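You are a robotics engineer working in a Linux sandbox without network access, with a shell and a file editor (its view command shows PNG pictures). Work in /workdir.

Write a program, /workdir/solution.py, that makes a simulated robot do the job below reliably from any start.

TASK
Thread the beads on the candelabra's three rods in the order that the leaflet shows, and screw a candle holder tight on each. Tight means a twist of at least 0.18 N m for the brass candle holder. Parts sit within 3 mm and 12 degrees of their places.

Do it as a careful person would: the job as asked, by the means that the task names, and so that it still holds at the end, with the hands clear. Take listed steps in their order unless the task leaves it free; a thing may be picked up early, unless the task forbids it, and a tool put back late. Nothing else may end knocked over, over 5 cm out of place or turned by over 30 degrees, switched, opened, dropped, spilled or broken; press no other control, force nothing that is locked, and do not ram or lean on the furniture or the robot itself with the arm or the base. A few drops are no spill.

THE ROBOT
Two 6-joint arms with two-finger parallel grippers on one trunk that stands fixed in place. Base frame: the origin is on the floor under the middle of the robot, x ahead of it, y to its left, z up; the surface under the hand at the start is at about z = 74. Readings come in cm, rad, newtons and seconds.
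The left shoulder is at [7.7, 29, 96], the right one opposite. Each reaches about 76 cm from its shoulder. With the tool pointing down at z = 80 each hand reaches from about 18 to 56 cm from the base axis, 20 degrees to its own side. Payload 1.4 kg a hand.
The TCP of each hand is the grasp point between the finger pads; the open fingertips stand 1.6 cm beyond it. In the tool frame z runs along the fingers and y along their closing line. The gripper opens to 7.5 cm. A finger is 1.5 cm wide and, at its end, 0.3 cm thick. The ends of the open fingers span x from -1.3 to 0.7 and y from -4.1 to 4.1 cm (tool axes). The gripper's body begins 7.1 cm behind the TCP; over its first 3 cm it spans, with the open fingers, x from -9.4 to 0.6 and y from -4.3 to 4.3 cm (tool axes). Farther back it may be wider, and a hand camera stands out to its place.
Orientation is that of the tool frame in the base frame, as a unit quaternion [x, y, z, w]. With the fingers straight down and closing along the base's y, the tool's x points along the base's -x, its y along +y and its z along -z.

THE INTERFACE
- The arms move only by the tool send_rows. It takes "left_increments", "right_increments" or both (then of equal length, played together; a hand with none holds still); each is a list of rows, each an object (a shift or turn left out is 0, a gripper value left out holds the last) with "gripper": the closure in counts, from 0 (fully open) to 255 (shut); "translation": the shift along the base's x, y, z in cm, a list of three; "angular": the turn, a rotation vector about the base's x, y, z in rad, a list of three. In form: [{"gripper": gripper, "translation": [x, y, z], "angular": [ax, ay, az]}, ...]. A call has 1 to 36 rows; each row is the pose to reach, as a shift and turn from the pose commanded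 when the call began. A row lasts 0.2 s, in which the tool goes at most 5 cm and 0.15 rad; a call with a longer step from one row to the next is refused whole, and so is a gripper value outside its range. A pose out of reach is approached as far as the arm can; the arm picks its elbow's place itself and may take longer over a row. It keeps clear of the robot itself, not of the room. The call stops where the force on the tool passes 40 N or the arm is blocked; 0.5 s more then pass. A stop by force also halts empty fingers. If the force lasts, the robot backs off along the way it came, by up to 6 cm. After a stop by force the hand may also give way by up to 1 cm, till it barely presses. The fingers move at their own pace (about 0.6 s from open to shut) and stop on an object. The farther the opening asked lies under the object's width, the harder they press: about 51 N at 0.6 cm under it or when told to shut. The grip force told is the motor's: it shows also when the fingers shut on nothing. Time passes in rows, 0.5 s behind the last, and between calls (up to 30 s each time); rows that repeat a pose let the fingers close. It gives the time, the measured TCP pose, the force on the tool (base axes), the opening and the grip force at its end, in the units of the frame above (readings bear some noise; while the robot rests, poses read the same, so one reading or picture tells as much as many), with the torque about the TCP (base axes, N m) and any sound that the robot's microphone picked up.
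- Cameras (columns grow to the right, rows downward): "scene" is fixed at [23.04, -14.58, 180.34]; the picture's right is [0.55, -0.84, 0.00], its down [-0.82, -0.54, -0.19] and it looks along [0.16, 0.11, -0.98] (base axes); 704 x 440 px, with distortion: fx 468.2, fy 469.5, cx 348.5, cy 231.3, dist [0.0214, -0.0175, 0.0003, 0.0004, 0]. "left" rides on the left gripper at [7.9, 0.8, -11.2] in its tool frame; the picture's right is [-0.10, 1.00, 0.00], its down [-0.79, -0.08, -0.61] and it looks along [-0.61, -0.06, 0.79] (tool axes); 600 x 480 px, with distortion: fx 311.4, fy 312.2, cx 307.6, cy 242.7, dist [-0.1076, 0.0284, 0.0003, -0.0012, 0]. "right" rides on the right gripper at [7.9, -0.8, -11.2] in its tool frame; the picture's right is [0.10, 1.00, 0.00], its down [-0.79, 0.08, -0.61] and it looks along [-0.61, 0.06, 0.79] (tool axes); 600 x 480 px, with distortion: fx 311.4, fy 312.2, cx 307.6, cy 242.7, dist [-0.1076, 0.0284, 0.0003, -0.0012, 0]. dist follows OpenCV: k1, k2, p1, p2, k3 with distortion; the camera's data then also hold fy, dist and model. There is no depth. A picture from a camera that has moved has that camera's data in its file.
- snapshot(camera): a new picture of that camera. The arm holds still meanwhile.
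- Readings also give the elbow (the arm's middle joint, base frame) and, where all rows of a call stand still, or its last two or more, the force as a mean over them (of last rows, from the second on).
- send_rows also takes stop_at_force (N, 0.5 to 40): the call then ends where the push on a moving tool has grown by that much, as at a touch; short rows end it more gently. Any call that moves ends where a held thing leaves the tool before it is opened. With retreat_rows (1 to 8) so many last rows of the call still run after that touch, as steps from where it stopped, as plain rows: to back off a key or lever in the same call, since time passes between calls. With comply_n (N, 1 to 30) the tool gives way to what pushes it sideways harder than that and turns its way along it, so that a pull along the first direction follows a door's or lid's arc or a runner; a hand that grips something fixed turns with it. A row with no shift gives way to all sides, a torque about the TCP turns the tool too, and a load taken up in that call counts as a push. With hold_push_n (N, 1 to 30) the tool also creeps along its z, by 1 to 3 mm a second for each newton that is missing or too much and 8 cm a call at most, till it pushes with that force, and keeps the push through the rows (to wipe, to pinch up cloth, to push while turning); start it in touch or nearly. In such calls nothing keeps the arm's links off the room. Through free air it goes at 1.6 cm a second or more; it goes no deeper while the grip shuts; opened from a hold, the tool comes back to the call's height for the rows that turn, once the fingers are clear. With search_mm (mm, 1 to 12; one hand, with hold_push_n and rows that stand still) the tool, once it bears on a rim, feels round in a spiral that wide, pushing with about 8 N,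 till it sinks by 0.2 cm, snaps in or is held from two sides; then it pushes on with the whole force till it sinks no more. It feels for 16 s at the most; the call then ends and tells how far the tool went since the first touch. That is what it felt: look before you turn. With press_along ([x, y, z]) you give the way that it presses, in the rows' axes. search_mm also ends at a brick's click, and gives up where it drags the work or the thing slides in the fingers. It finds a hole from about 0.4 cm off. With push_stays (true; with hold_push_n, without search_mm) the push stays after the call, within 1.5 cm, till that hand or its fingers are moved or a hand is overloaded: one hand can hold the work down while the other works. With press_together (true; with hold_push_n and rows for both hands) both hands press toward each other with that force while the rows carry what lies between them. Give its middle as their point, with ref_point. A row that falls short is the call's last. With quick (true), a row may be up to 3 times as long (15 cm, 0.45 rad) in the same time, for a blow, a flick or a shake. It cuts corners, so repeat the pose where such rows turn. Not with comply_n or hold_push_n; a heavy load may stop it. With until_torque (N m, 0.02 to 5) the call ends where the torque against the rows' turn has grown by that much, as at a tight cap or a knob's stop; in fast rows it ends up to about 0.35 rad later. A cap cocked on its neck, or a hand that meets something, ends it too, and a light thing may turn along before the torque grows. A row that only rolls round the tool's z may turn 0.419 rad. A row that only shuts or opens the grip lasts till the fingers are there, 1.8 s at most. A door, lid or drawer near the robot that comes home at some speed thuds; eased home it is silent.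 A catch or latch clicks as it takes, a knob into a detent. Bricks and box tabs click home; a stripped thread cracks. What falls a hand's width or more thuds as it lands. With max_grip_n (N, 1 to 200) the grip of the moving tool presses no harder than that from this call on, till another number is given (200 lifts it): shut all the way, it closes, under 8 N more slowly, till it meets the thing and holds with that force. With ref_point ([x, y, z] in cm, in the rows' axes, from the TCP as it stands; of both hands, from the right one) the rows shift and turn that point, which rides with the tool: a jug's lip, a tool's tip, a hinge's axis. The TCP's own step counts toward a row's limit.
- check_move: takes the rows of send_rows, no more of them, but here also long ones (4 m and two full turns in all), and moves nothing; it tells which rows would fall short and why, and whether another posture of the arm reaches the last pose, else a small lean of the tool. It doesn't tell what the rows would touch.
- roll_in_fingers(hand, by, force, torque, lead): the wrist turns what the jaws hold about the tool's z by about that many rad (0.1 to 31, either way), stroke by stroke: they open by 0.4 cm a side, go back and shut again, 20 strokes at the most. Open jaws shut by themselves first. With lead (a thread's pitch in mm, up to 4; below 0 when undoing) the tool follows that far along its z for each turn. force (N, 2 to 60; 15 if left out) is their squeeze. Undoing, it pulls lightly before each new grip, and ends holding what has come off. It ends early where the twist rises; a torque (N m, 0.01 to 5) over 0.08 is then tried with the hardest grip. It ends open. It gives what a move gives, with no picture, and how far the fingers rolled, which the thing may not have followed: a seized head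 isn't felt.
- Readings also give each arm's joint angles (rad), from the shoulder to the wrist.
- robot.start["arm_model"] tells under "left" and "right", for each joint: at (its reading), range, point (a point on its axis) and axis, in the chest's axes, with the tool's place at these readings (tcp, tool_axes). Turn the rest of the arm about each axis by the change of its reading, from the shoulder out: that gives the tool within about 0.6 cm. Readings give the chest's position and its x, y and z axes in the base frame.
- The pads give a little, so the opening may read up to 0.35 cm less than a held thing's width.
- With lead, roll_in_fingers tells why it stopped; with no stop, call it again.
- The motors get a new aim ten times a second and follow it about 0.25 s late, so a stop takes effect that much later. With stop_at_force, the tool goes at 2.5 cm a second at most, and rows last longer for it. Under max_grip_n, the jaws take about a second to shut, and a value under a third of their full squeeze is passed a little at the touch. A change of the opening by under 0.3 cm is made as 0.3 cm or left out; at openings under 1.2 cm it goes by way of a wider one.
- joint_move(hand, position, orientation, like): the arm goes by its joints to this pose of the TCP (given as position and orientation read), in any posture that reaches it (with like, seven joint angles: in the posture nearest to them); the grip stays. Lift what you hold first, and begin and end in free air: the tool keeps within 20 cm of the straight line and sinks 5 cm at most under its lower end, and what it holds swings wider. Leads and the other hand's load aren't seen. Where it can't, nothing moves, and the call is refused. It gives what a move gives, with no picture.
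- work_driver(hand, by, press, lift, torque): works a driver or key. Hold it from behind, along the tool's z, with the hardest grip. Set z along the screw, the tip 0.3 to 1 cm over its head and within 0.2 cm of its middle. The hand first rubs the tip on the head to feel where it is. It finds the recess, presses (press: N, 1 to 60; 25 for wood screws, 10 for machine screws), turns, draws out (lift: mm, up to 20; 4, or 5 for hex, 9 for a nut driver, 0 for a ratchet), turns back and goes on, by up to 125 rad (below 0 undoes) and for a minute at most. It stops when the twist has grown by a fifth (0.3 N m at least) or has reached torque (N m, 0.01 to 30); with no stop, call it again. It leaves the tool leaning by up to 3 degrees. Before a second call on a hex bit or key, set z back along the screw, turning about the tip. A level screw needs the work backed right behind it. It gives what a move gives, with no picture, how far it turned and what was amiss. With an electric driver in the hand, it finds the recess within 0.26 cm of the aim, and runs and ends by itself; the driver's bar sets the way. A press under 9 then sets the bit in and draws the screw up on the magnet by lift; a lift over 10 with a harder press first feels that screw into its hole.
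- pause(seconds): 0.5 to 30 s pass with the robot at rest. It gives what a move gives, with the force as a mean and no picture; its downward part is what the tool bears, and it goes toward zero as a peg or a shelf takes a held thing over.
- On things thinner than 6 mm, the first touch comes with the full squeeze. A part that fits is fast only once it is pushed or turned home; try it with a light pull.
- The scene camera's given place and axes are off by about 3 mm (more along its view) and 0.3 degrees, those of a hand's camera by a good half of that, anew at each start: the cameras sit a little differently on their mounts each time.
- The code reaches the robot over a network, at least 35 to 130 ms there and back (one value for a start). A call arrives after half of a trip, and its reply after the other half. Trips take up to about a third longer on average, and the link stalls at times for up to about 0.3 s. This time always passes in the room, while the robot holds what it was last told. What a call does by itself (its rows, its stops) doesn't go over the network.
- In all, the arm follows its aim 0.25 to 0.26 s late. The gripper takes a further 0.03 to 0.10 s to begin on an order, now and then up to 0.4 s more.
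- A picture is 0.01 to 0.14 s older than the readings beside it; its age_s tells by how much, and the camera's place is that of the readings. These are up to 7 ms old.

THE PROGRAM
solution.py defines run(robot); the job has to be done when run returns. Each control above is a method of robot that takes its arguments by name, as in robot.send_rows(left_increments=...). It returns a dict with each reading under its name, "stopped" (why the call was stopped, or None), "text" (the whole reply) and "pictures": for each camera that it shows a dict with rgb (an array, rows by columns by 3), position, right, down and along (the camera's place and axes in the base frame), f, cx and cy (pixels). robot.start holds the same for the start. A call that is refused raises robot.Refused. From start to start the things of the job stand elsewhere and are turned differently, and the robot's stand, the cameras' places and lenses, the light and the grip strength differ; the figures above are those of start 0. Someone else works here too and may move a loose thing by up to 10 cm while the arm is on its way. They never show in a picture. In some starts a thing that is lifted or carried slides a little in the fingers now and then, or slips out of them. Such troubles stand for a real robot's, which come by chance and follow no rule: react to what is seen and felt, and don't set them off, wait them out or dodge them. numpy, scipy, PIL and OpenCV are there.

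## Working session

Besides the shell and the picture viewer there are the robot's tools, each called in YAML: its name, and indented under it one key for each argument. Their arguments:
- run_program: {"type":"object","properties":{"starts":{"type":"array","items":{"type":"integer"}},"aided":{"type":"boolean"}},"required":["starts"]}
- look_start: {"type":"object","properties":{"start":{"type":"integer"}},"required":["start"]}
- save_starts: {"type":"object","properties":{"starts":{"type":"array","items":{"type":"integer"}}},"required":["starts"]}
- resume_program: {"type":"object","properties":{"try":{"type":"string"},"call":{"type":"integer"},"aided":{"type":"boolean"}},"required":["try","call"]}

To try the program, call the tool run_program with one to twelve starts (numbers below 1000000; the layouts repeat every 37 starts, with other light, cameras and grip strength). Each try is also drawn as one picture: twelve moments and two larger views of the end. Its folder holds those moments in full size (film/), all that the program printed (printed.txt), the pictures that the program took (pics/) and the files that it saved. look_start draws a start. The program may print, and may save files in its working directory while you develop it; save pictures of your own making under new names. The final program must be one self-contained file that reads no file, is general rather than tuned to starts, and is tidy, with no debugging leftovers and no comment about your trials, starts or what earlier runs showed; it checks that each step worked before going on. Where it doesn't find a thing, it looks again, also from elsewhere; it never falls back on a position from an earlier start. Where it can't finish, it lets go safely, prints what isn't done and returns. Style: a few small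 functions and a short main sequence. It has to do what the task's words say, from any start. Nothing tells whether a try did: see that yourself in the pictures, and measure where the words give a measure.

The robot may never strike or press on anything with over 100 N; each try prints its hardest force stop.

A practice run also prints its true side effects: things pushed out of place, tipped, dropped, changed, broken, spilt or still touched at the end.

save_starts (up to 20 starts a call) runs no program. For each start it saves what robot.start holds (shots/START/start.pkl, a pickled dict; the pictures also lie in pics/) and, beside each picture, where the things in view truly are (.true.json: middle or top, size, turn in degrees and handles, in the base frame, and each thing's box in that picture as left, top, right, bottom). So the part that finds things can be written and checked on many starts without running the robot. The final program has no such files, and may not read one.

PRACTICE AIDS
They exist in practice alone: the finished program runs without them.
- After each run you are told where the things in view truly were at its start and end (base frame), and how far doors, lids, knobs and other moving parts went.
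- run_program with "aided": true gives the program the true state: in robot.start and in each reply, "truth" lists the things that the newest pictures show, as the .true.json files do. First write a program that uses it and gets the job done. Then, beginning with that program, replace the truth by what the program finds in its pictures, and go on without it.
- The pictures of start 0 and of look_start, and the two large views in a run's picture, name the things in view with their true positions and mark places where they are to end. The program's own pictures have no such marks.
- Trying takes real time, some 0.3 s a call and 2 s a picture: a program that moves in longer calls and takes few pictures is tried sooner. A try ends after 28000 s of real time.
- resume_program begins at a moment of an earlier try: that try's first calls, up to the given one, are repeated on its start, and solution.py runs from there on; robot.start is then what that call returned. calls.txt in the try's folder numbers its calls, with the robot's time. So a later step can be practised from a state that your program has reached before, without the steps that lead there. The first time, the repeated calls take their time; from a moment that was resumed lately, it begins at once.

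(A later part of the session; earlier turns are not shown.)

```bash
cd /workdir && sed -n 1050,1340p solution.py
```

```text
        q = arm.linkage.joints(targets - sight - apply(R, place), R)
        obstacles = self.obstacles(arm)
        hidden = obstacles.distance(targets - sight * np.linspace(0.17, 0.6, 9)[:, None, None]).min(0) < 0.5
        return q[(obstacles.gap(q, arm.balls(7.5)) > 3) & (joint_room(q) > 0.1) & (q[:, 2] > 0.6) & ~hidden]

    def close_views(self, arm, postures, count):
        """Pictures from some of the postures, as unlike each other as can be."""
        chosen = list(postures[:1])
        while 0 < len(chosen) < min(count, len(postures)):
            chosen.append(postures[cdist(postures, chosen).min(1).argmax()])
        return self.pictures(arm, chosen)

    def level(self, place):
        return MARBLE if self.stand.outside(place) < 0 else self.board.level(place)

    def loose_parts(self, seen, strayed):
        """The parts that lie about. On the marble, where the stacks mislead the eye, only strayed kinds count."""
        parts = []
        for group, place in seen.groups(0.02, 2):
            kind, level = seen.kind_of(group), self.level(place)
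            off_rods = min(norm((place - self.stand.tip(rod))[:2]) for rod in range(3)) > kind.radius + 0.9
            if level == MARBLE and not (kind in strayed and off_rods):
                continue
            lies_free = abs(place[2] - level - kind.top) < 1.1 and self.board.outside(place) < 22
            often = len(group) > 3 or 3 * len(group) > sum(view.shows(place) for view in seen.views)
            if lies_free and often and all(norm(place - part.p) > 0.75 * (kind.radius + part.kind.radius) for part in parts):
                part, agreement = examine(seen, group, place, level)
                parts += [part] * int(agreement > 0.4)
        return parts

    def survey(self):
        """Find everything. The first survey also calibrates the arms."""
        self.surveys += 1
        views = [view for arm in sorted(self.arms, key=lambda arm: -norm(arm.q - arm.parked)) for view in self.overview(arm)]
        if not self.calibrated:
            for arm in self.arms:
                arm.wood = wood_tint([view for view in views if view.arm is arm])
            calibrate(self.arms, Sightings(views), (0.15, 0.1, 0.06, 0.03, 0.02))
        board = self.board or Board(views)
        self.stand.find(views, board)
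        self.board = board
        strayed = [kind for kind in KINDS if self.calibrated and self.missing(kind) > 0]
        self.note(self.loose_parts(Sightings(views), strayed))
        targets = [part.p for part in self.parts] + [self.stand.p + self.stand.R @ [x, y, 0] for x in (-6, 6) for y in (-13, 13)]
        if self.calibrated:
            targets += list(board.middle + MAT * UP + self.random.uniform(-1, 1, (40, 3)) * [24, 50, 0] @ board.axes.T)
        for arm in sorted(self.arms, key=lambda arm: -norm(arm.q - arm.parked)):
            views += self.close_views(arm, self.viewpoints(arm, targets), 6 if self.calibrated else 10)
        seen = Sightings(views)
        if not self.calibrated:
            calibrate(self.arms, seen, (0.03, 0.02, 0.012), board)
        self.stand.find(views, board)
        self.note(self.loose_parts(seen, strayed))
        self.lost, self.calibrated = False, True

    def missing(self, kind):
        known = [part.kind for part in self.parts + [arm.held for arm in self.arms if arm.held]]
        known += [placed for stack in self.stand.stacks for placed, _ in stack]
        return [needed for needed, _ in STEPS].count(kind) - known.count(kind)

    def note(self, found):
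        """Note the parts just seen, and keep earlier ones unless these take their place or make up their number."""
        earlier, self.parts = self.parts, list(found)
        for old in earlier:
            if self.missing(old.kind) > 0 and all(norm(new.p - old.p) > 1.8 for new in found):
                self.parts.append(old)

    def inspect(self, part):
        """Look from several sides at where a part should be, and note what lies there."""
        self.suspect, self.inspected = None, self.inspected + [part.p]
        arm, postures = max(((arm, self.viewpoints(arm, [part.p])) for arm in self.arms), key=lambda found: len(found[1]))
        strayed = [part.kind] if self.level(part.p) == MARBLE else []
        found = self.loose_parts(Sightings(self.close_views(arm, postures, 4)), strayed)
        kept = [old for old in self.parts if old is not part]
        found = [new for new in found if norm(new.p - part.p) < 4 or all(norm(new.p - old.p) > 1.8 for old in kept)]
        self.parts = found + [old for old in kept if all(norm(new.p - old.p) > 1.8 for new in found)]


# ---------------------------------------------------------------- choosing how to take and place a part

HEADINGS = np.arange(-180, 180, 7.5) * DEG
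LEANS = np.arange(-32.5, 53, 5) * DEG
GRID = tool(*np.meshgrid(HEADINGS, LEANS))
CUP, STEM = 1.0, -1.5  # where along its axis a candle holder is gripped
PAST_FINGERS = slice(64, None)
PAD = np.array([(x, 0, z) for x in (-0.35, -0.05, 0.2, 0.4) for z in (0.4, 0.65, 0.9, 1.1, 1.25, 1.4)])
PAD_COSTS = 4 * (PAD[:, 0] + 0.05) ** 2 + (PAD[:, 2] - 0.4) ** 3  # of holding a part at these places between the fingers


def strain(q, gap):
    """What a posture costs: more the nearer it is to obstacles and to the joints' ends."""
    room = joint_room(q)
    cost = 0.08 / np.maximum(room, 0.01) + 0.15 / np.maximum(q[..., 2], 0.2) ** 2 + 0.1 * (q[..., 4:] ** 2).sum(-1)
    cost += 1 / np.clip(gap, 0.25, 4) + 40 * np.maximum(0.25 - gap, 0)
    return np.where((room > 0.02) & (gap > -0.3), cost, np.inf)


def cheapest(costs):
    return np.unravel_index(np.argmin(costs), np.shape(costs))


def behind_trunk(arm, p, R):
    """Whether the trunk hides the fingertips from the hand's camera at a pose."""
    sight = p + apply(R, np.linspace(UP, arm.mount[0], 15).reshape(15, *[1] * (R.ndim - 2), 3))
    return Obstacles(arm.linkage, [TRUNK], ()).distance(sight).min(0) < 0.5


def upward(kind, axis):
    """A part's axis in the tool's axes; of a bead, the end that points back toward the wrist."""
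    return axis if kind is HOLDER else axis * np.where(axis[..., 2:] > 0, -1, 1)


def lean_for(axis):
    """The tool's lean at which an axis in the tool's axes stands upright."""
    return np.arctan2(-axis[..., 0], -axis[..., 2])


def tilt_cost(kind, leans):
    """What it costs to set a part down at each of the LEANS, if it stands upright at these leans."""
    tilt = kind.tilt(about(1, np.asarray(leans)[..., None] - LEANS)[..., 2])
    return np.where(tilt < 8 * DEG, 4 * tilt, 4 + 4 * tilt)


def stroke_costs(costs):
    """From the costs of the HEADINGS, those of turning through 2 to 6 of them to either side."""
    return np.array([maximum_filter1d(costs, 2 * half + 1, mode="wrap") + 8 / half for half in range(2, 7)])


class Planner(Workplace):
    def bad_luck(self, p, R):
        """A cost for tool poses like those at which something has failed."""
        return sum((norm(p - at) < 5) * (0.7 + 3 * (norm(norm(R - axes)) < 0.45)) for at, axes in self.failures)

    def grips(self, arm, part, R, handle, but=None):
        """The TCP's places for gripping a part with tool axes R, and their costs."""
        balls = hand_balls(arm.hand, part.kind.width + 1.6)
        dish = [(*(part.p + part.R @ (1.6 * spoke - 0.75 * UP)), 0.4) for spoke in COMPASS if handle]
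        ground, things = self.ground(arm, dish), self.things(arm, part if but is None else but)
        if self.level(part.p) == MARBLE:
            ground.boxes = ground.boxes + self.stand.boxes([])
        places = part.p + handle * part.axis - apply(R[..., None, :, :], PAD)
        room = joint_room(arm.linkage.joints(places, R[..., None, :, :]))
        ends = np.vstack([fingers[fingers[:, 2] > 0.8] for fingers in (balls, hand_balls(arm.hand, part.kind.width))])
        gaps = np.zeros(room.shape)
        corners = (places[..., None, :] + (ends[:, :3] @ inverse(R))[..., None, :, :])[room > 0.02]
        gaps[room > 0.02] = (ground.distance(corners) - ends[:, 3]).min(-1)
        holds = np.where(gaps > 0, PAD_COSTS + np.interp(gaps, [0, 0.22, 0.6], [2.2, 0.4, 0]) + 0.02 / abs(room), np.inf)
        p = np.take_along_axis(places, holds.argmin(-1)[..., None, None], -2)[..., 0, :]
        q = arm.linkage.joints(p + np.multiply.outer([0, 2, 5], way_out(R)), R)
        gap = np.minimum(things.gap(q, balls), ground.gap(q, balls[balls[:, 2] < 0]))
        return p, strain(q, gap).max(0) + holds.min(-1) + 3 * behind_trunk(arm, p, R) + self.bad_luck(p, R)

    def rod_costs(self, arm, kind, rod, R, middle):
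        """The TCP's places for holding a part's foot on a rod's tip, and what threading it so costs."""
        balls, things = hand_balls(arm.hand, kind.width + 1.2), self.things(arm, rod)
        p = self.stand.tip(rod) - kind.bottom * UP - apply(R, middle)
        depths = np.minimum([-1.0, 1.8, 5.0, 7.5], 0.4 if kind is HOLDER else self.stand.TIPS[rod, 2] - self.stand.filled(rod))
        q = arm.linkage.joints(np.array([p - depth * UP for depth in depths]), R)
        above, entered, *lowered = strain(q, things.gap(q, balls))
        cost = np.maximum(above, entered) + 0.18 * np.minimum(lowered, 5).sum(0)
        return p, cost + 1.5 * (np.arcsin(-R[..., 2, 0]) - 20 * DEG) ** 2 + self.bad_luck(p, R)

    def onward_costs(self, kind, rod):
        """For each arm, what it costs to thread a part that was taken upright at each of the LEANS."""
        middle = [0, 0, 0.7] - (kind is HOLDER) * CUP * GRID[..., 2, :]
        costs = {arm: self.rod_costs(arm, kind, rod, GRID, middle)[1] for arm in self.arms}
        return {arm: (stroke_costs(cost).min(0) if kind is HOLDER else cost).min(1) for arm, cost in costs.items()}

    def free_spots(self, count=12):
        spots = self.board.middle + MAT * UP + self.random.uniform(-1, 1, (300, 3)) * [11, 31, 0] @ self.board.axes.T
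        room = np.minimum(self.things(self.arms[0]).distance(spots + UP), self.stand.outside(spots))
        return spots[np.argsort(room < 4.5, kind="stable")[:count]]

    def relay_costs(self, kind, onward):
        """Free spots, and for each arm what it costs to set a part down on them and take it on from there."""
        spots, costs = self.free_spots(), {arm: [] for arm in self.arms}
        for spot in spots:
            part = Part(kind, spot - kind.bottom * UP, UP)
            grips = {arm: self.grips(arm, part, GRID, CUP * (kind is HOLDER))[1] for arm in self.arms}
            after = min((grips[arm] + onward[arm][:, None]).min() for arm in self.arms)
            for arm in self.arms:
                costs[arm].append(grips[arm] + min(after, 30))
        return spots, {arm: np.array(cost) for arm, cost in costs.items()}

    def choices(self, parts, onward, relays=None):
        """The cheapest grip for each part, arm and handle: (cost, arm, part, tool axes, handle).

        Parts beside the candelabra are favoured, since its growing stacks will get in their way.
        """
        for part, arm in itertools.product(parts, self.arms):
            for handle in (CUP, STEM)[:2 - part.upright] if part.kind is HOLDER else (0,):
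                costs = self.grips(arm, part, GRID, handle)[1]
                if relays:
                    axis = part.axis @ GRID
                    across = abs(axis[..., 1])
                    setting = relays[1][arm].min((0, 2)) + tilt_cost(part.kind, lean_for(axis))
                    costs = costs + setting.min(-1) + 12 * np.minimum(across, 0.8) + 2
                else:
                    costs = costs + onward[arm][:, None]
                yield costs.min() - 3 * (self.stand.outside(part.p) < 4), arm, part, GRID[cheapest(costs)], handle

    def choose(self, kind, rod):
        """The best grip on a part of a kind for a rod, and the relays if it must be set down on the way."""
        parts, onward, relays = [part for part in self.parts if part.kind is kind], self.onward_costs(kind, rod), None
        best = min(self.choices([part for part in parts if part.upright], onward), key=itemgetter(0), default=[np.inf])
        if best[0] > 12:
            relays = self.relay_costs(kind, onward)
            other = min(self.choices(parts, onward, relays), key=itemgetter(0), default=[np.inf])
            best, relays = (other, relays) if other[0] < best[0] else (best, None)
        if best[0] == np.inf:
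            self.lost = True
            raise Trouble(f"found no {kind.name} that can be taken")
        return best, relays


# ---------------------------------------------------------------- taking, threading and screwing

NUDGES = [0, -0.18, 0.18, 0, -0.38, 0.38]  # along the line of sight, where the camera judges a place worst
PITCH = 0.1
SNUG, TIGHT = 0.12, 0.25  # N m


def level_axes(held):
    """For each of the HEADINGS, the tool's axes with which a held part stands upright."""
    axis = upward(held.kind, held.axis)
    R = tool(0, lean_for(axis))
    return about(2, HEADINGS) @ axes_along(R @ axis).T @ R


def best_stroke(costs):
    """Cost, index of the first heading and angle of the best clockwise stroke, from the costs of the HEADINGS."""
    costs = stroke_costs(costs)
    size, *others, middle = cheapest(costs)
    return costs.min(), (*others, (middle + size + 2) % len(HEADINGS)), 2 * (size + 2) * (HEADINGS[1] - HEADINGS[0])


def ahead(R):
    """The level direction in which the hand's camera looks."""
    return -unit(R[:, 0] * [1, 1, 0])


def arc(begin, end, step):
    return np.linspace(begin, end, int(abs(end - begin) / step) + 2)[1:]


def catches_thread(arm, stroke):
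    """Give the held candle holder a first turn and a light pull. If it comes off, turn back above the rod."""
    p, R = arm.pose
    pivot = p + R @ arm.held.p
    arm.swing(pivot, p, R, arc(0, -stroke, 0.08), 3)
    turned, height = arm.q, arm.pose[0][2]
    arm.swing(pivot, *arm.pose, [0, 0], -4)
    if arm.pose[0][2] < height + 0.53:
        arm.go([turned])
        return True
    arm.swing(pivot, p + 2.5 * UP, R, [-stroke] * 3 + [*arc(-stroke, 0, 0.14)])
    return False


class Job(Planner):
    def reach_for(self, arm, part, R, handle, but=None):
        """Bring the open fingers round a part, steering by pictures. Gives the TCP's place."""
        p = self.grips(arm, part, R, handle, but)[0]
        self.attempt, offset = (p, R), p - part.p
        self.travel(arm, arm.joints(p + 5 * way_out(R), R), part.kind.width + 1.6)
        part.cov, hidden = np.zeros((6, 6)), behind_trunk(arm, p, R)
        for distance, doubt in ((1.8, 0.4), (0, 0.2), (0, 0.15)):
            part.doubt(doubt * np.array([1, 1, 0.25]), 0.002 if part.upright else 0.06)
            if not hidden and not part.fit(arm.view(), 0.4, int(45 * doubt)) and distance:
                raise Trouble(f"a {part.kind.name} is not where it was seen")
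            arm.settle(part.p + offset + distance * way_out(R), R, tries=1 if distance else 3)
        if norm(arm.pose[0] - part.p - offset) > min(0.45 + 0.06 * len(self.failures), 0.7):
            raise Trouble(f"the fingers did not get round a {part.kind.name}")
        return part.p + offset

    def pick(self, arm, part, R, handle):
        self.suspect, self.offered = part, False
        self.reach_for(arm, part, R, handle)
        p, axes = arm.pose
        arm.grip(0)
        if arm.opening < 0.8 or (part.upright or handle == CUP) and abs(arm.opening + 0.15 - part.kind.width) > 0.3:
            raise Trouble(f"the fingers missed a {part.kind.name}")
        self.parts.remove(part)
        arm.held, self.suspect = part.moved(-p @ axes, axes.T), None
        arm.held.doubt(0.35, 0)
        arm.go([arm.joints(p + 5 * way_out(R), R)], 1.5)
        self.check_hold(arm, arm.view())

    def check_hold(self, arm, view):
        """See how the held part sits now, as it may slide in the fingers."""
        if arm.opening < 0.8:
```

```bash
cd /workdir && sed -n 1340,1610p solution.py; ls . dev; cat dev/contact.py dev/raw.py
```

```text
        if arm.opening < 0.8:
            raise Trouble(f"a {arm.held.kind.name} has slipped out of the fingers")
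        arm.held.doubt(0.15, 0.01)
        arm.held.centre_in_fingers()
        arm.held.fit(view.in_hand(), 0.45, 16)

    def put_down(self, arm, relays):
        """Set the held part down on a free spot, as nearly upright as the arm can."""
        held, (spots, costs) = arm.held, relays
        lean = lean_for(held.axis)
        spot, row, column = cheapest(costs[arm] + tilt_cost(held.kind, lean)[:, None])
        R = GRID[row, column]
        if held.kind.tilt(R @ held.axis) < 12 * DEG:
            R = level_axes(held)[column]
        balls = arm.balls(arm.opening + 1.2)[:-1]
        height = max(held.kind.reach(-R[2] @ held.axis) - R[2] @ held.p, (balls[:, 3] - balls[:, :3] @ R[2]).max())
        p = spots[spot] - R @ held.p * [1, 1, 0] + height * UP
        self.attempt = p, R
        self.travel(arm, arm.joints(p + 4 * way_out(R), R))
        self.check_hold(arm, arm.view())
        arm.slide(p + 0.6 * UP, R)
        arm.feel_down(p, R, -0.1)
        self.suspect = arm.held.moved(*arm.pose)
        self.parts.append(self.suspect)
        self.release(arm)
        arm.slide(p + 5 * way_out(R), R)
        self.inspect(self.suspect)

    def release(self, arm):
        arm.held = None
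        arm.grip(arm.opening + 1.3)

    def look_at_stand(self, arm, *hiding):
        """Refit the candelabra, and the part that is held, to a new picture."""
        view = arm.view()
        if arm.held:
            self.check_hold(arm, view)
            hiding += (arm.held.moved(*arm.pose),)
        self.stand.doubt(0.12, 0.003)
        if not self.stand.fit(view, 0.5, 14, [outline for part in hiding for outline in part.outlines(view)]):
            self.lost = True
            raise Trouble("the candelabra is not where it was seen")
        return view

    def come_near(self, arm, target, q, skip=0):
        """Take a posture like q from which a place is in plain sight."""
        postures = self.viewpoints(arm, [target])
        if len(postures):
            self.travel(arm, postures[np.argsort(norm(postures - q))[min(skip, len(postures) - 1)]])

    def on_tip(self, arm, rod, R):
        """The TCP's place with the held part's foot on a rod's tip. Outlines put that part a little too far away."""
        return self.stand.tip(rod) - arm.held.kind.bottom * UP - R @ arm.held.p + 0.08 * arm.held.kind.radius * ahead(R)

    def hover(self, arm, rod, R, nudge):
        """Bring the held part just over a rod's tip, steering by pictures. Gives the TCP's place at the touch."""
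        for looks in range(4):
            self.look_at_stand(arm)
            p = self.on_tip(arm, rod, R) + nudge * ahead(R)
            if looks and norm((arm.pose[0] - p - 0.5 * UP) * [1, 1, 0.3]) < 0.15:
                break
            arm.settle(p + 0.5 * UP, R)
        return p

    def sinks(self, arm, rod, p, R):
        """Let the held part sink onto a rod's tip, and tell whether it is then felt and seen to be on.

        The thread sets a candle holder in line with the rod; one that stands askew has missed it.
        """
        holder = arm.held.kind is HOLDER
        enough, depth = (0.27, 0.48) if holder else (0.68, 1.0)
        if arm.feel_down(p, R, depth) < enough:
            return False
        arm.held.doubt(0, 0.05 * holder)
        self.look_at_stand(arm)
        sunk = self.on_tip(arm, rod, arm.pose[1]) + 0.2 * ahead(R) - arm.pose[0]
        askew = holder and not -2.2 * DEG < lean_for(arm.held.axis) - lean_for(self.stand.R[:, 2] @ arm.pose[1]) < 1.8 * DEG
        return norm(sunk[:2]) < 0.55 and sunk[2] > 0.8 * enough and not askew

    def enter(self, arm, rod, R, stroke=0.0):
        """Get the held part onto a rod, and with a stroke onto its thread, trying nearby places if need be."""
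        self.attempt, self.offered = (self.on_tip(arm, rod, R), R), True
        self.stand.rest()
        self.come_near(arm, self.stand.tip(rod) - 5.5 * UP, arm.linkage.joints(*self.attempt))
        self.look_at_stand(arm)
        self.travel(arm, arm.joints(self.on_tip(arm, rod, R) + 1.5 * UP, R))
        for nudge in NUDGES:
            p = self.hover(arm, rod, R, nudge)
            if self.sinks(arm, rod, p, R) and (not stroke or catches_thread(arm, stroke)):
                return
            arm.go([arm.joints(np.r_[arm.pose[0][:2], p[2] + 1], R)], 1)
            if stroke:
                self.check_hold(arm, arm.view())
                R = axes_along(R @ arm.held.axis).T @ R
        raise Trouble(f"a {arm.held.kind.name} would not go on its rod")

    def thread(self, arm, rod, R):
        """Thread the held bead, take it down the rod while the hand can follow freely, and let it slide home."""
        self.enter(arm, rod, R)
        top, p = self.on_tip(arm, rod, R)[2], arm.pose[0]
        way = p - np.arange(1, p[2] - top + self.stand.TIPS[rod, 2] - self.stand.filled(rod) - 3)[:, None] * UP
        q, balls = arm.linkage.joints(way, R), hand_balls(arm.hand, arm.opening + 1.3)
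        free = (self.things(arm, rod).gap(q, balls) > 0.7) & (self.things(arm).gap(q, balls[PAST_FINGERS]) > 0.7)
        for place in way[np.cumprod(free) > 0]:
            arm.slide(place, R, 0.5)
            if norm((arm.pose[0] - place) * [1, 1, 0.6]) > 0.35:
                break
        self.release(arm)
        arm.slide(np.r_[p[:2], top + 1], R, 1.0)
        self.back_off(arm)

    def start_holder(self, arm, rod, R, stroke):
        self.enter(arm, rod, R, stroke)
        self.release(arm)
        arm.withdraw()

    def is_on(self, arm, kind, rod):
        """Look whether a part has come to lie on top of a rod's stack, and if so note it."""
        for skip in (0, 40, 120):
            self.come_near(arm, self.stand.next_on(rod, kind).p, arm.q, skip)
            view = self.look_at_stand(arm, self.stand.next_on(rod, kind))
            if self.stand.shows_next(view, rod, kind):
                self.stand.add(rod, kind)
                return True
        return False

    def advance(self, kind, rod):
        """Take a part, unless one is held, and put it on the rod, or down on a spot if it needs another grip."""
        arm, relays = next((arm for arm in self.arms if arm.held), None), None
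        if not arm:
            (_, arm, part, R, handle), relays = self.choose(kind, rod)
            plain = part.upright and self.level(part.p) == MAT and not behind_trunk(arm, part.p, R)
            if not plain and all(norm(part.p - place) > 4 for place in self.inspected):
                return self.inspect(part)
            self.pick(arm, part, R, handle)
        R = level_axes(arm.held)
        costs = self.rod_costs(arm, kind, rod, R, arm.held.p)[1]
        cost, heading, stroke = best_stroke(costs) if kind is HOLDER else (costs.min(), costs.argmin(), 0)
        if relays or cost > 12 or self.offered:
            return self.put_down(arm, relays or self.relay_costs(kind, self.onward_costs(kind, rod)))
        if kind is HOLDER:
            self.start_holder(arm, rod, R[heading], stroke)
        else:
            self.thread(arm, rod, R[heading])
        if not self.is_on(arm, kind, rod):
            raise Trouble(f"the {kind.name} is not seen on its rod")

    def twist(self, arm, pivot, p, R, angles, push, torque):
        """Grip a candle holder, turn it until it resists with a torque, and let go. Tells if it did, and the angle."""
        arm.grip(0)
        if abs(arm.opening + 0.15 - HOLDER.width) > 0.3:
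            raise Trouble("the fingers missed the candle holder")
        if push:
            arm.swing(pivot, p, R, [0, 0], push)
        resisted = arm.swing(pivot, p, R, angles, push, until_torque=torque)
        turned = wrap(bearing(R[:, 1]) - bearing(arm.pose[1][:, 1]))
        if push and not resisted:
            arm.swing(pivot, p, R, [-turned])
        arm.grip(3.8)
        return resisted, turned

    def tighten(self, rod):
        """Screw a candle holder down, and twist it until it gives no more while the hand presses the candelabra down."""
        holder = self.stand.topmost(rod)
        liking = 3 * (LEANS[:, None] - 25 * DEG) ** 2
        (cost, start, stroke), arm = min(((best_stroke(self.grips(arm, holder, GRID, CUP, rod)[1] + liking), arm)
                                          for arm in self.arms), key=lambda found: found[0][0])
        if cost == np.inf:
            raise Trouble("no arm can turn the candle holder")
        R = GRID[start]
        p, snug, push, total = self.reach_for(arm, holder, R, CUP, rod), False, 7, 0
        for _ in range(int(45 / stroke) + 6):
            if snug:
                snug, turned = self.twist(arm, holder.p, p, R, arc(0, -0.5, 0.03), push, TIGHT)
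                if snug and turned < 0.13:
                    self.stand.screwed_down(rod)
                    return arm.withdraw()
                if not snug:
                    self.look_at_stand(arm)
                    push = 13
            else:
                snug, turned = self.twist(arm, holder.p, p, R, arc(0, -stroke, 0.14 if total < 18 else 0.08), 0, SNUG)
            p, total = p - turned / (2 * np.pi) * PITCH * UP, total + turned
            arm.swing(holder.p, p, R, arc(-turned, 0, 0.14))
            arm.settle(p, R, 0.15, 2)
        raise Trouble("a candle holder does not get tight")

    def back_off(self, arm):
        """Go straight up until the hand is clear of the things, or as high as the arm reaches."""
        if arm.opening < 0.8 or arm.squeeze > 5 and not arm.held:
            self.release(arm)
        p, R = arm.pose
        q = arm.linkage.joints(p + np.arange(0, 15, 0.5)[:, None] * UP, R)
        gaps = np.minimum(self.obstacles(arm).gap(q, arm.balls()), 2.0)
        if gaps.argmax():
            arm.go(q[1:gaps.argmax() + 1])

    def recover(self, kind, rod):
        """After a trouble: get clear, and find out anew where things are."""
        self.failures, self.attempt = self.failures + [self.attempt] * bool(self.attempt), None
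        for arm in self.arms:
            self.back_off(arm)
        if self.lost:
            self.survey()
        if self.suspect:
            self.inspect(self.suspect)
        nearer = min(self.arms, key=lambda arm: norm(arm.linkage.shoulder - self.stand.tip(rod)))
        if self.missing(kind) > 0 and not (self.offered and self.is_on(nearer, kind, rod)):
            self.survey()

    def put_on(self, kind, rod):
        """Put a part on a rod, and screw it tight if it is a candle holder, recovering from troubles on the way."""
        self.failures, self.inspected, self.offered, self.surveys = [], [], False, 0
        stack, before, trouble = self.stand.stacks[rod], len(self.stand.stacks[rod]), None
        for _ in range(24):
            try:
                if trouble:
                    self.stand.keep(rod, before)
                    self.recover(kind, rod)
                    trouble = None
                if len(stack) == before:
                    self.advance(kind, rod)
                if len(stack) > before:
                    return kind is HOLDER and self.tighten(rod)
            except Trouble as error:
                trouble = error
                if self.surveys > 12:
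                    break
        raise trouble or Trouble(f"could not bring a {kind.name} to its rod")

    def take_stock(self):
        """Survey the table, and again if something has not been found."""
        for tries_left in (2, 1, 0):
            try:
                self.survey()
                if tries_left < 2 or not any(self.missing(kind) > 0 for kind in KINDS):
                    return
            except Trouble:
                if not tries_left:
                    raise

    def clear_away(self):
        """Set down what is still held, and take both hands away from the work."""
        for arm in self.arms:
            with contextlib.suppress(Trouble):
                self.back_off(arm)
                if arm.held:
                    self.put_down(arm, self.relay_costs(arm.held.kind, self.onward_costs(arm.held.kind, MIDDLE)))
        for arm in 2 * self.arms:
            with contextlib.suppress(Trouble):
                self.back_off(arm)
                self.park(arm)


def run(robot):
    job, to_do = Job(robot), list(STEPS)
    try:
        job.take_stock()
        while to_do:
            job.put_on(*to_do[0])
            to_do.pop(0)
    except Trouble as trouble:
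        print(f"Stopped because {trouble}. Not done:")
        for kind, rod in to_do:
            print(f"  {kind.name} on the {('left', 'middle', 'right')[rod]} rod")
    finally:
        job.clear_away()
.:
dev
pics
runs
shots
solution.py
start0

dev:
__pycache__
build.py
cal0.py
cal1.py
cal2.py
cal3.py
cal4.py
cal4h.py
cal5.py
cal_020_start0.pkl
cal_020_start1.pkl
cal_020_start14.pkl
cal_020_start7.pkl
col.pkl
col0.py
col1.py
contact.py
crop.py
data.py
dbg.py
e23.py
e24.py
e25.py
e26.py
e27.py
e28.py
e33.py
e34.py
e35.py
ed.py
ends.py
entries.pkl
g1.pkl
g2.pkl
geo0.py
h1.pkl
h2.pkl
info5.pkl
ison.pkl
kin.py
kin2.py
lay0.py
lint.py
logs.py
mont.py
moves.py
pnp.py
pnp_020_start0.pkl
pnp_020_start1.pkl
pnp_020_start14.pkl
pnp_020_start7.pkl
pnp_all.py
raw.py
rays.py
rays_020_start0.pkl
rays_020_start1.pkl
rays_020_start14.pkl
rays_020_start7.pkl
rec.py
rect.py
replay.py
rig.py
scene.pkl
show.py
sol.py
sol_020.py
sol_022.py
sol_024.py
sol_025.py
sol_026.py
sol_032.py
sol_033.py
src
src_021
src_032
t1.py
t10.py
t11.py
t12.py
t13.py
t14.py
t15.py
t16.py
t17.py
t18.py
t19.py
t2.py
t20.py
t21.py
t22.py
t23.py
t24.py
t25.py
t26.py
t27.py
t28.py
t29.py
t3.py
t30.py
t31.py
t32.py
t33.py
t34.py
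t35.py
t36.py
t37.py
t38.py
t39.py
t4.py
t40.py
t41.py
t4b.py
t5.py
t6.py
t7.py
t8.py
t9.py
t_axis.py
t_axis2.py
t_base.py
t_base2.py
t_cal.py
t_far.py
t_fit.py
t_parts.py
t_plan.py
t_plan2.py
t_rel.py
t_scene.py
tr.sh
truecal.pkl
vis0.py
world.pkl
wrap.py
wrapper.py
wrapper_solution.txt
import glob,cv2,sys,os,numpy as np
run,a,b,step=sys.argv[1],*map(int,sys.argv[2:5]); cols=int(sys.argv[5]) if len(sys.argv)>5 else 10
F=sorted(glob.glob(f'/workdir/runs/{run}/pics/*.png'),key=lambda f:int(os.path.basename(f).split('_')[0]))
ims=[];w=1600//cols
for f in F[a:b if b else None:step]:
    im=cv2.resize(cv2.imread(f)[::-1,::-1][100:],(w,int(w*380/600)),interpolation=cv2.INTER_AREA); cv2.putText(im,os.path.basename(f)[:5],(2,12),0,.45,(0,255,255),1); ims.append(im)
while len(ims)%cols: ims.append(0*ims[0])
cv2.imwrite('/workdir/pics/contact.png',np.vstack([np.hstack(ims[i:i+cols]) for i in range(0,len(ims),cols)])); print(len(F))
from data import *
import json
def rawviews(run,upto=10**9):
    r=Dummy(); r.start=readlog('025_start11')[0]['r']; job=Job(r); arms={a.hand:a for a in job.arms}; V=[]
    for f in sorted(glob.glob(f'/workdir/runs/{run}/pics/*.png'),key=lambda f:int(os.path.basename(f).split('_')[0])):
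        n,c=os.path.basename(f)[:-4].split('_'); n=int(n)
        if n==0 or n>upto: continue
        p=json.load(open(f[:-4]+'.json')); p={k:np.array(v) if isinstance(v,list) else v for k,v in p.items()}
        v=View(arms[c],dict(p,rgb=cv2.imread(f)[...,::-1].copy())); v.n=n; V.append(v)
    return job,V
def resurvey(job,V):
    Q=list(V)
    job.overview=lambda arm:[Q.pop(0) for _ in range(6)]
    job.close_views=lambda arm,p,c:[Q.pop(0) for _ in range(c)]
    job.viewpoints=lambda *a:[]
    job.survey()
```

```bash
cd /workdir/dev && ls ../runs/034_start203/pics/*.png | wc -l && python3 contact.py 034_start203 3 0 5 10; grep -n -i "thud\|sound" ../runs/034_start203/calls.txt | head; sed -n 1,5p ../runs/034_start203/calls.txt
```

```text
523
523
1 2.0 s send_rows
2 3.5 s send_rows
3 3.6 s snapshot
4 5.5 s send_rows
5 5.5 s snapshot
```

View /workdir/runs/034_start203/film.png

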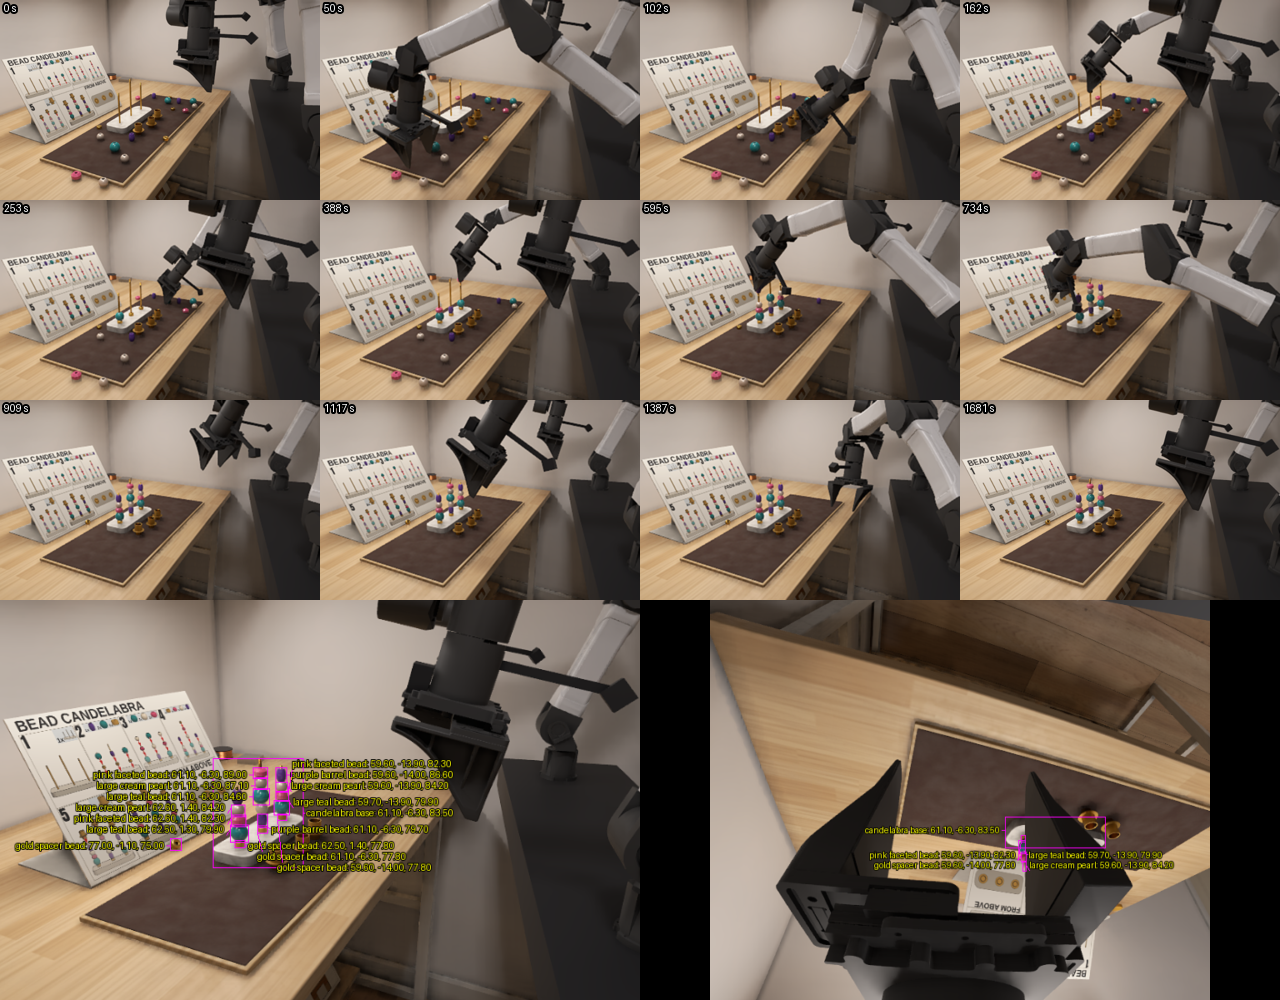

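```bash
cd /workdir/dev && awk '$4=="snapshot"{n++; if($2>700 && $2<830) printf "%d:%s(%s) ", n, $2, $1}' ../runs/034_start203/calls.txt; ls ../runs/034_start203/pics | sort -n | sed -n 500,530p
```

```text
196:701.5(699) 197:705.0(701) 198:706.2(703) 199:707.9(706) 200:715.0(716) 201:718.8(720) 202:723.6(722) 203:725.0(724) 204:727.6(728) 205:735.8(734) 206:738.8(736) 207:740.6(738) 208:742.6(740) 209:744.5(742) 210:746.3(744) 211:748.1(746) 212:751.9(749) 213:753.8(751) 214:755.8(753) 215:757.6(755) 216:759.2(757) 217:761.0(759) 218:764.7(761) 219:767.9(763) 220:771.6(765) 221:774.5(767) 222:779.9(769) 223:783.9(771) 224:788.9(774) 225:792.1(776) 226:795.3(778) 227:798.9(780) 228:802.6(782) 229:805.6(784) 230:813.4(786) 231:814.8(788) 232:816.9(791) 233:829.2(799) 882_right.png
885_right.json
885_right.png
887_right.json
887_right.png
889_right.json
889_right.png
892_left.json
892_left.png
894_left.json
894_left.png
896_left.json
896_left.png
898_left.json
898_left.png
900_left.json
900_left.png
902_left.json
902_left.png
904_left.json
904_left.png
906_left.json
906_left.png
908_left.json
908_left.png
910_left.json
910_left.png
912_left.json
912_left.png
915_left.json
915_left.png
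```

```bash
cd /workdir/dev && python3 contact.py 034_start203 204 244 1 5; sed -n 726,830p ../runs/034_start203/calls.txt | awk '{printf "%s:%s:%s ", $1,$2,substr($4,1,4)}'
```

```text
523
726:726.8:send 727:727.6:send 728:727.6:snap 729:728.4:send 730:729.2:send 731:729.9:send 732:734.5:send 733:735.8:send 734:735.8:snap 735:738.6:send 736:738.8:snap 737:740.5:send 738:740.6:snap 739:742.6:send 740:742.6:snap 741:744.5:send 742:744.5:snap 743:746.3:send 744:746.3:snap 745:748.1:send 746:748.1:snap 747:750.3:send 748:751.9:send 749:751.9:snap 750:753.7:send 751:753.8:snap 752:755.7:send 753:755.8:snap 754:757.5:send 755:757.6:snap 756:759.2:send 757:759.2:snap 758:761.0:send 759:761.0:snap 760:764.7:send 761:764.7:snap 762:767.9:send 763:767.9:snap 764:771.6:send 765:771.6:snap 766:774.4:send 767:774.5:snap 768:779.8:send 769:779.9:snap 770:783.8:send 771:783.9:snap 772:787.1:send 773:788.9:send 774:788.9:snap 775:792.1:send 776:792.1:snap 777:795.3:send 778:795.3:snap 779:798.9:send 780:798.9:snap 781:802.5:send 782:802.6:snap 783:805.5:send 784:805.6:snap 785:813.3:send 786:813.4:snap 787:814.7:send 788:814.8:snap 789:816.1:send 790:816.8:send 791:816.9:snap 792:817.7:send 793:818.4:send 794:819.6:send 795:820.9:send 796:822.3:send 797:824.7:send 798:829.1:send 799:829.2:snap 800:831.0:send 801:831.0:snap 802:832.8:send 803:832.8:snap 804:834.6:send 805:834.6:snap 806:836.8:send 807:836.9:snap 808:838.6:send 809:838.7:snap 810:840.1:send 811:841.7:send 812:841.7:snap 813:843.5:send 814:843.5:snap 815:845.5:send 816:845.5:snap 817:847.3:send 818:847.4:snap 819:848.9:send 820:849.0:snap 821:850.7:send 822:850.8:snap 823:854.0:send 824:854.0:snap 825:856.4:send 826:856.4:snap 827:858.8:send 828:858.8:snap 829:861.7:send 830:861.8:snap 
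```

View /workdir/pics/contact.png

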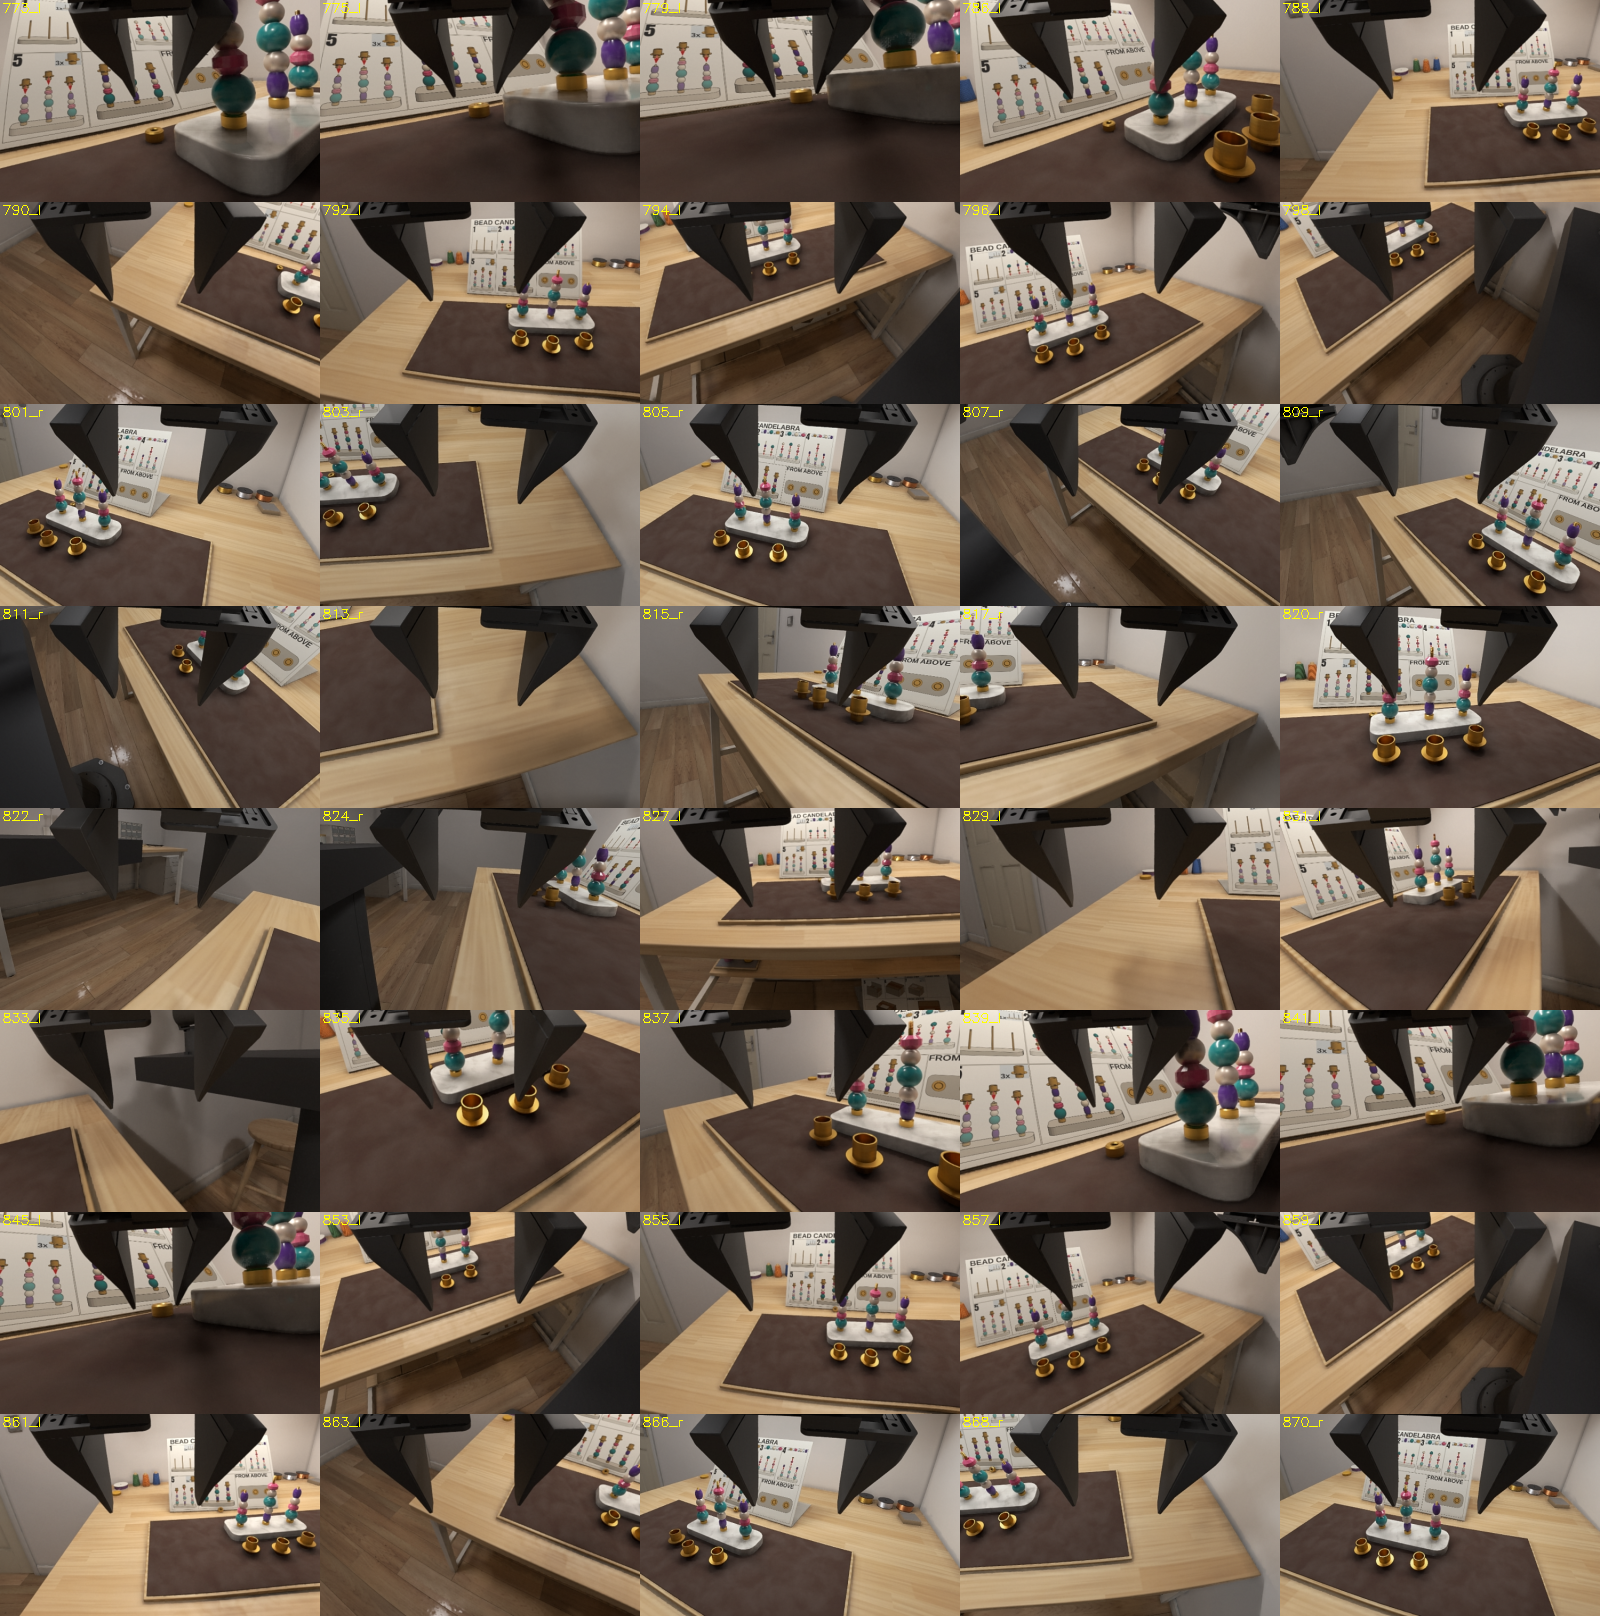

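```bash
cd /workdir/dev && python3 - <<'E'
import cv2,numpy as np,glob
ims=[]
for n in (773,775,779,839,841,845):
    f=glob.glob(f'/workdir/runs/034_start203/pics/{n}_*.png')[0]
    im=cv2.imread(f)[::-1,::-1][190:390,170:420]
    im=cv2.resize(im,None,fx=2,fy=2,interpolation=cv2.INTER_CUBIC)
    im=np.uint8(255*(im/255.)**0.7)
    cv2.putText(im,str(n),(2,16),0,.6,(0,255,255),1); ims.append(im)
cv2.imwrite('/workdir/pics/z203.png',np.vstack([np.hstack(ims[:3]),np.hstack(ims[3:])]))
E
cat data.py | head -60; cat t_far.py
```

```text
import pickle,glob,os,cv2,numpy as np,sys
sys.path.insert(0,'/workdir/dev')
import sol
from sol import *
np.set_printoptions(precision=3,suppress=True,linewidth=200)
def readlog(d): return pickle.load(open(f'/workdir/runs/{d}/log.pkl','rb'))
class Dummy: pass
def load(run):
    L=readlog(run); r=Dummy(); r.start=L[0]['r']; arms={h:Arm(r,h) for h in SIDE}; V=[]
    F={c:sorted(glob.glob(f'/workdir/runs/{run}/pics/*_{c}.png'),key=lambda f:int(os.path.basename(f).split('_')[0])) for c in('left','right','scene')}
    n={c:sum(c in e['r']['pictures'] for e in L) for c in F}
    last=None
    for e in L:
        if 'time_s' in e['r']: last=e['r']
        for c,p in e['r']['pictures'].items():
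            if e['name']=='start' and len(F[c])<n[c]: continue
            f=F[c].pop(0)
            if c=='scene' or e['name']=='start': continue
            v=View(arms[c],dict(p,rgb=cv2.imread(f)[...,::-1].copy())); v.truth=e['r'].get('truth'); v.file=f; v.n=e['n']; v.last=last; V.append(v)
    return arms,V,L
def sheet(ims,cols,name,scale=1):
    h,w=ims[0].shape[:2]
    ims=[cv2.resize(i,(w,h)) if i.shape[:2]!=(h,w) else i for i in ims]
    while len(ims)%cols: ims.append(np.zeros_like(ims[0]))
    m=np.vstack([np.hstack(ims[i:i+cols]) for i in range(0,len(ims),cols)])
    if scale!=1: m=cv2.resize(m,None,fx=scale,fy=scale,interpolation=cv2.INTER_CUBIC if scale>1 else cv2.INTER_AREA)
    cv2.imwrite('/workdir/pics/'+name+'.png',m[...,::-1])
def kind(n): return [k for k in ('teal','pearl','purple','pink','gold','base','holder',n) if k in n][0]
RUNS=sorted([os.path.basename(d) for d in glob.glob('/workdir/runs/01[56]_*')],key=lambda r:int(r.split('start')[1]))
def calibrated(run):
    arms,V,L=load(run); E,W,b,R,t,base=pickle.load(open('/workdir/dev/scene.pkl','rb'))[run]
    for a,e,w in zip(arms.values(),E,W): a.set_errors(e); a.wood=w
    for v in V: v.place()
    T=[]
    for v in V[::-1]:
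        for u in v.truth:
            c=R.inv().apply(u['centre']-t)
            if not any(u['name']==w['name'] and norm(c-w['c'])<1 for w in T): T.append(dict(u,c=c))
    return arms,V,b,base,T
def drawfit(v,body,size=None,scale=3,hiding=(),text=None,box=None):
    f=body.rim(v,3,hiding)
    if not f: return np.zeros((size or 100,size or 100,3),np.uint8)
    P,N=f[:2]; o,c=nearest_edges(*f[2:]); u=v.project(P)
    if box is None:
        m=(u.min(0)+u.max(0))/2; r=max(np.ptp(u,axis=0).max()/2+6,12); box=(m[0]-r,m[1]-r,2*r,2*r)
    if size: scale=size/box[2]
    M=np.array([[scale,0,-box[0]*scale],[0,scale,-box[1]*scale]]); im=np.uint8(cv2.warpAffine(v.rgb,M,(int(round(box[2]*scale)),int(round(box[3]*scale))),flags=cv2.INTER_CUBIC).clip(0,255))
    for a,oo,cc in zip(u,o,c):
        x=tuple((((a-box[:2])*scale)*16).round().astype(int).tolist()); cv2.circle(im,x,10,(0,255,0) if cc*(abs(oo)<1)>.5 else (255,0,0),-1,cv2.LINE_AA,4)
    if text: cv2.putText(im,text,(2,12),0,.42,(255,255,255),1)
    return im
def workplace(run):
    arms,V,b,base,T=calibrated(run); r=Dummy(); r.start=readlog(run)[0]['r']; w=Workplace(r); w.arms=list(arms.values())
    w.board=Board(V[:12]); w.stand.find(V,w.board); return w,V,T
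from data import *
W=pickle.load(open('world.pkl','rb')); run='016_start18'
r=Dummy(); r.start=readlog(run)[0]['r']; w=Planner(r); E,w.board,w.stand.p,w.stand.R,P=W[run]
for a,e in zip(w.arms,E): a.set_errors(e)
w.parts=[Part(KINDS[k],p,a) for k,p,a in P]
part=min(w.parts,key=lambda p:norm(p.p[:2]-(70,3)));print([w.stand.tip(i) for i in range(3)])
for arm in w.arms:
 balls=hand_balls(arm.hand,3.5); h0=bearing(part.p-arm.linkage.shoulder)
 for dh in range(-35,36,5):
    R=tool(h0+dh*DEG,52.5*DEG); p=part.p-R@(0.2,0,1.4); q=arm.linkage.joints(p,R); c,ra=arm.linkage.balls(q,balls); c=c[0]; c[:len(balls)]=p+balls[:,:3]@R.T
    d=w.things(arm,part).distance(c)-ra
    print(arm.hand,round((h0/DEG+dh)),q,'things %.2f'%d.min(),d.argmin(),c[d.argmin()])
```

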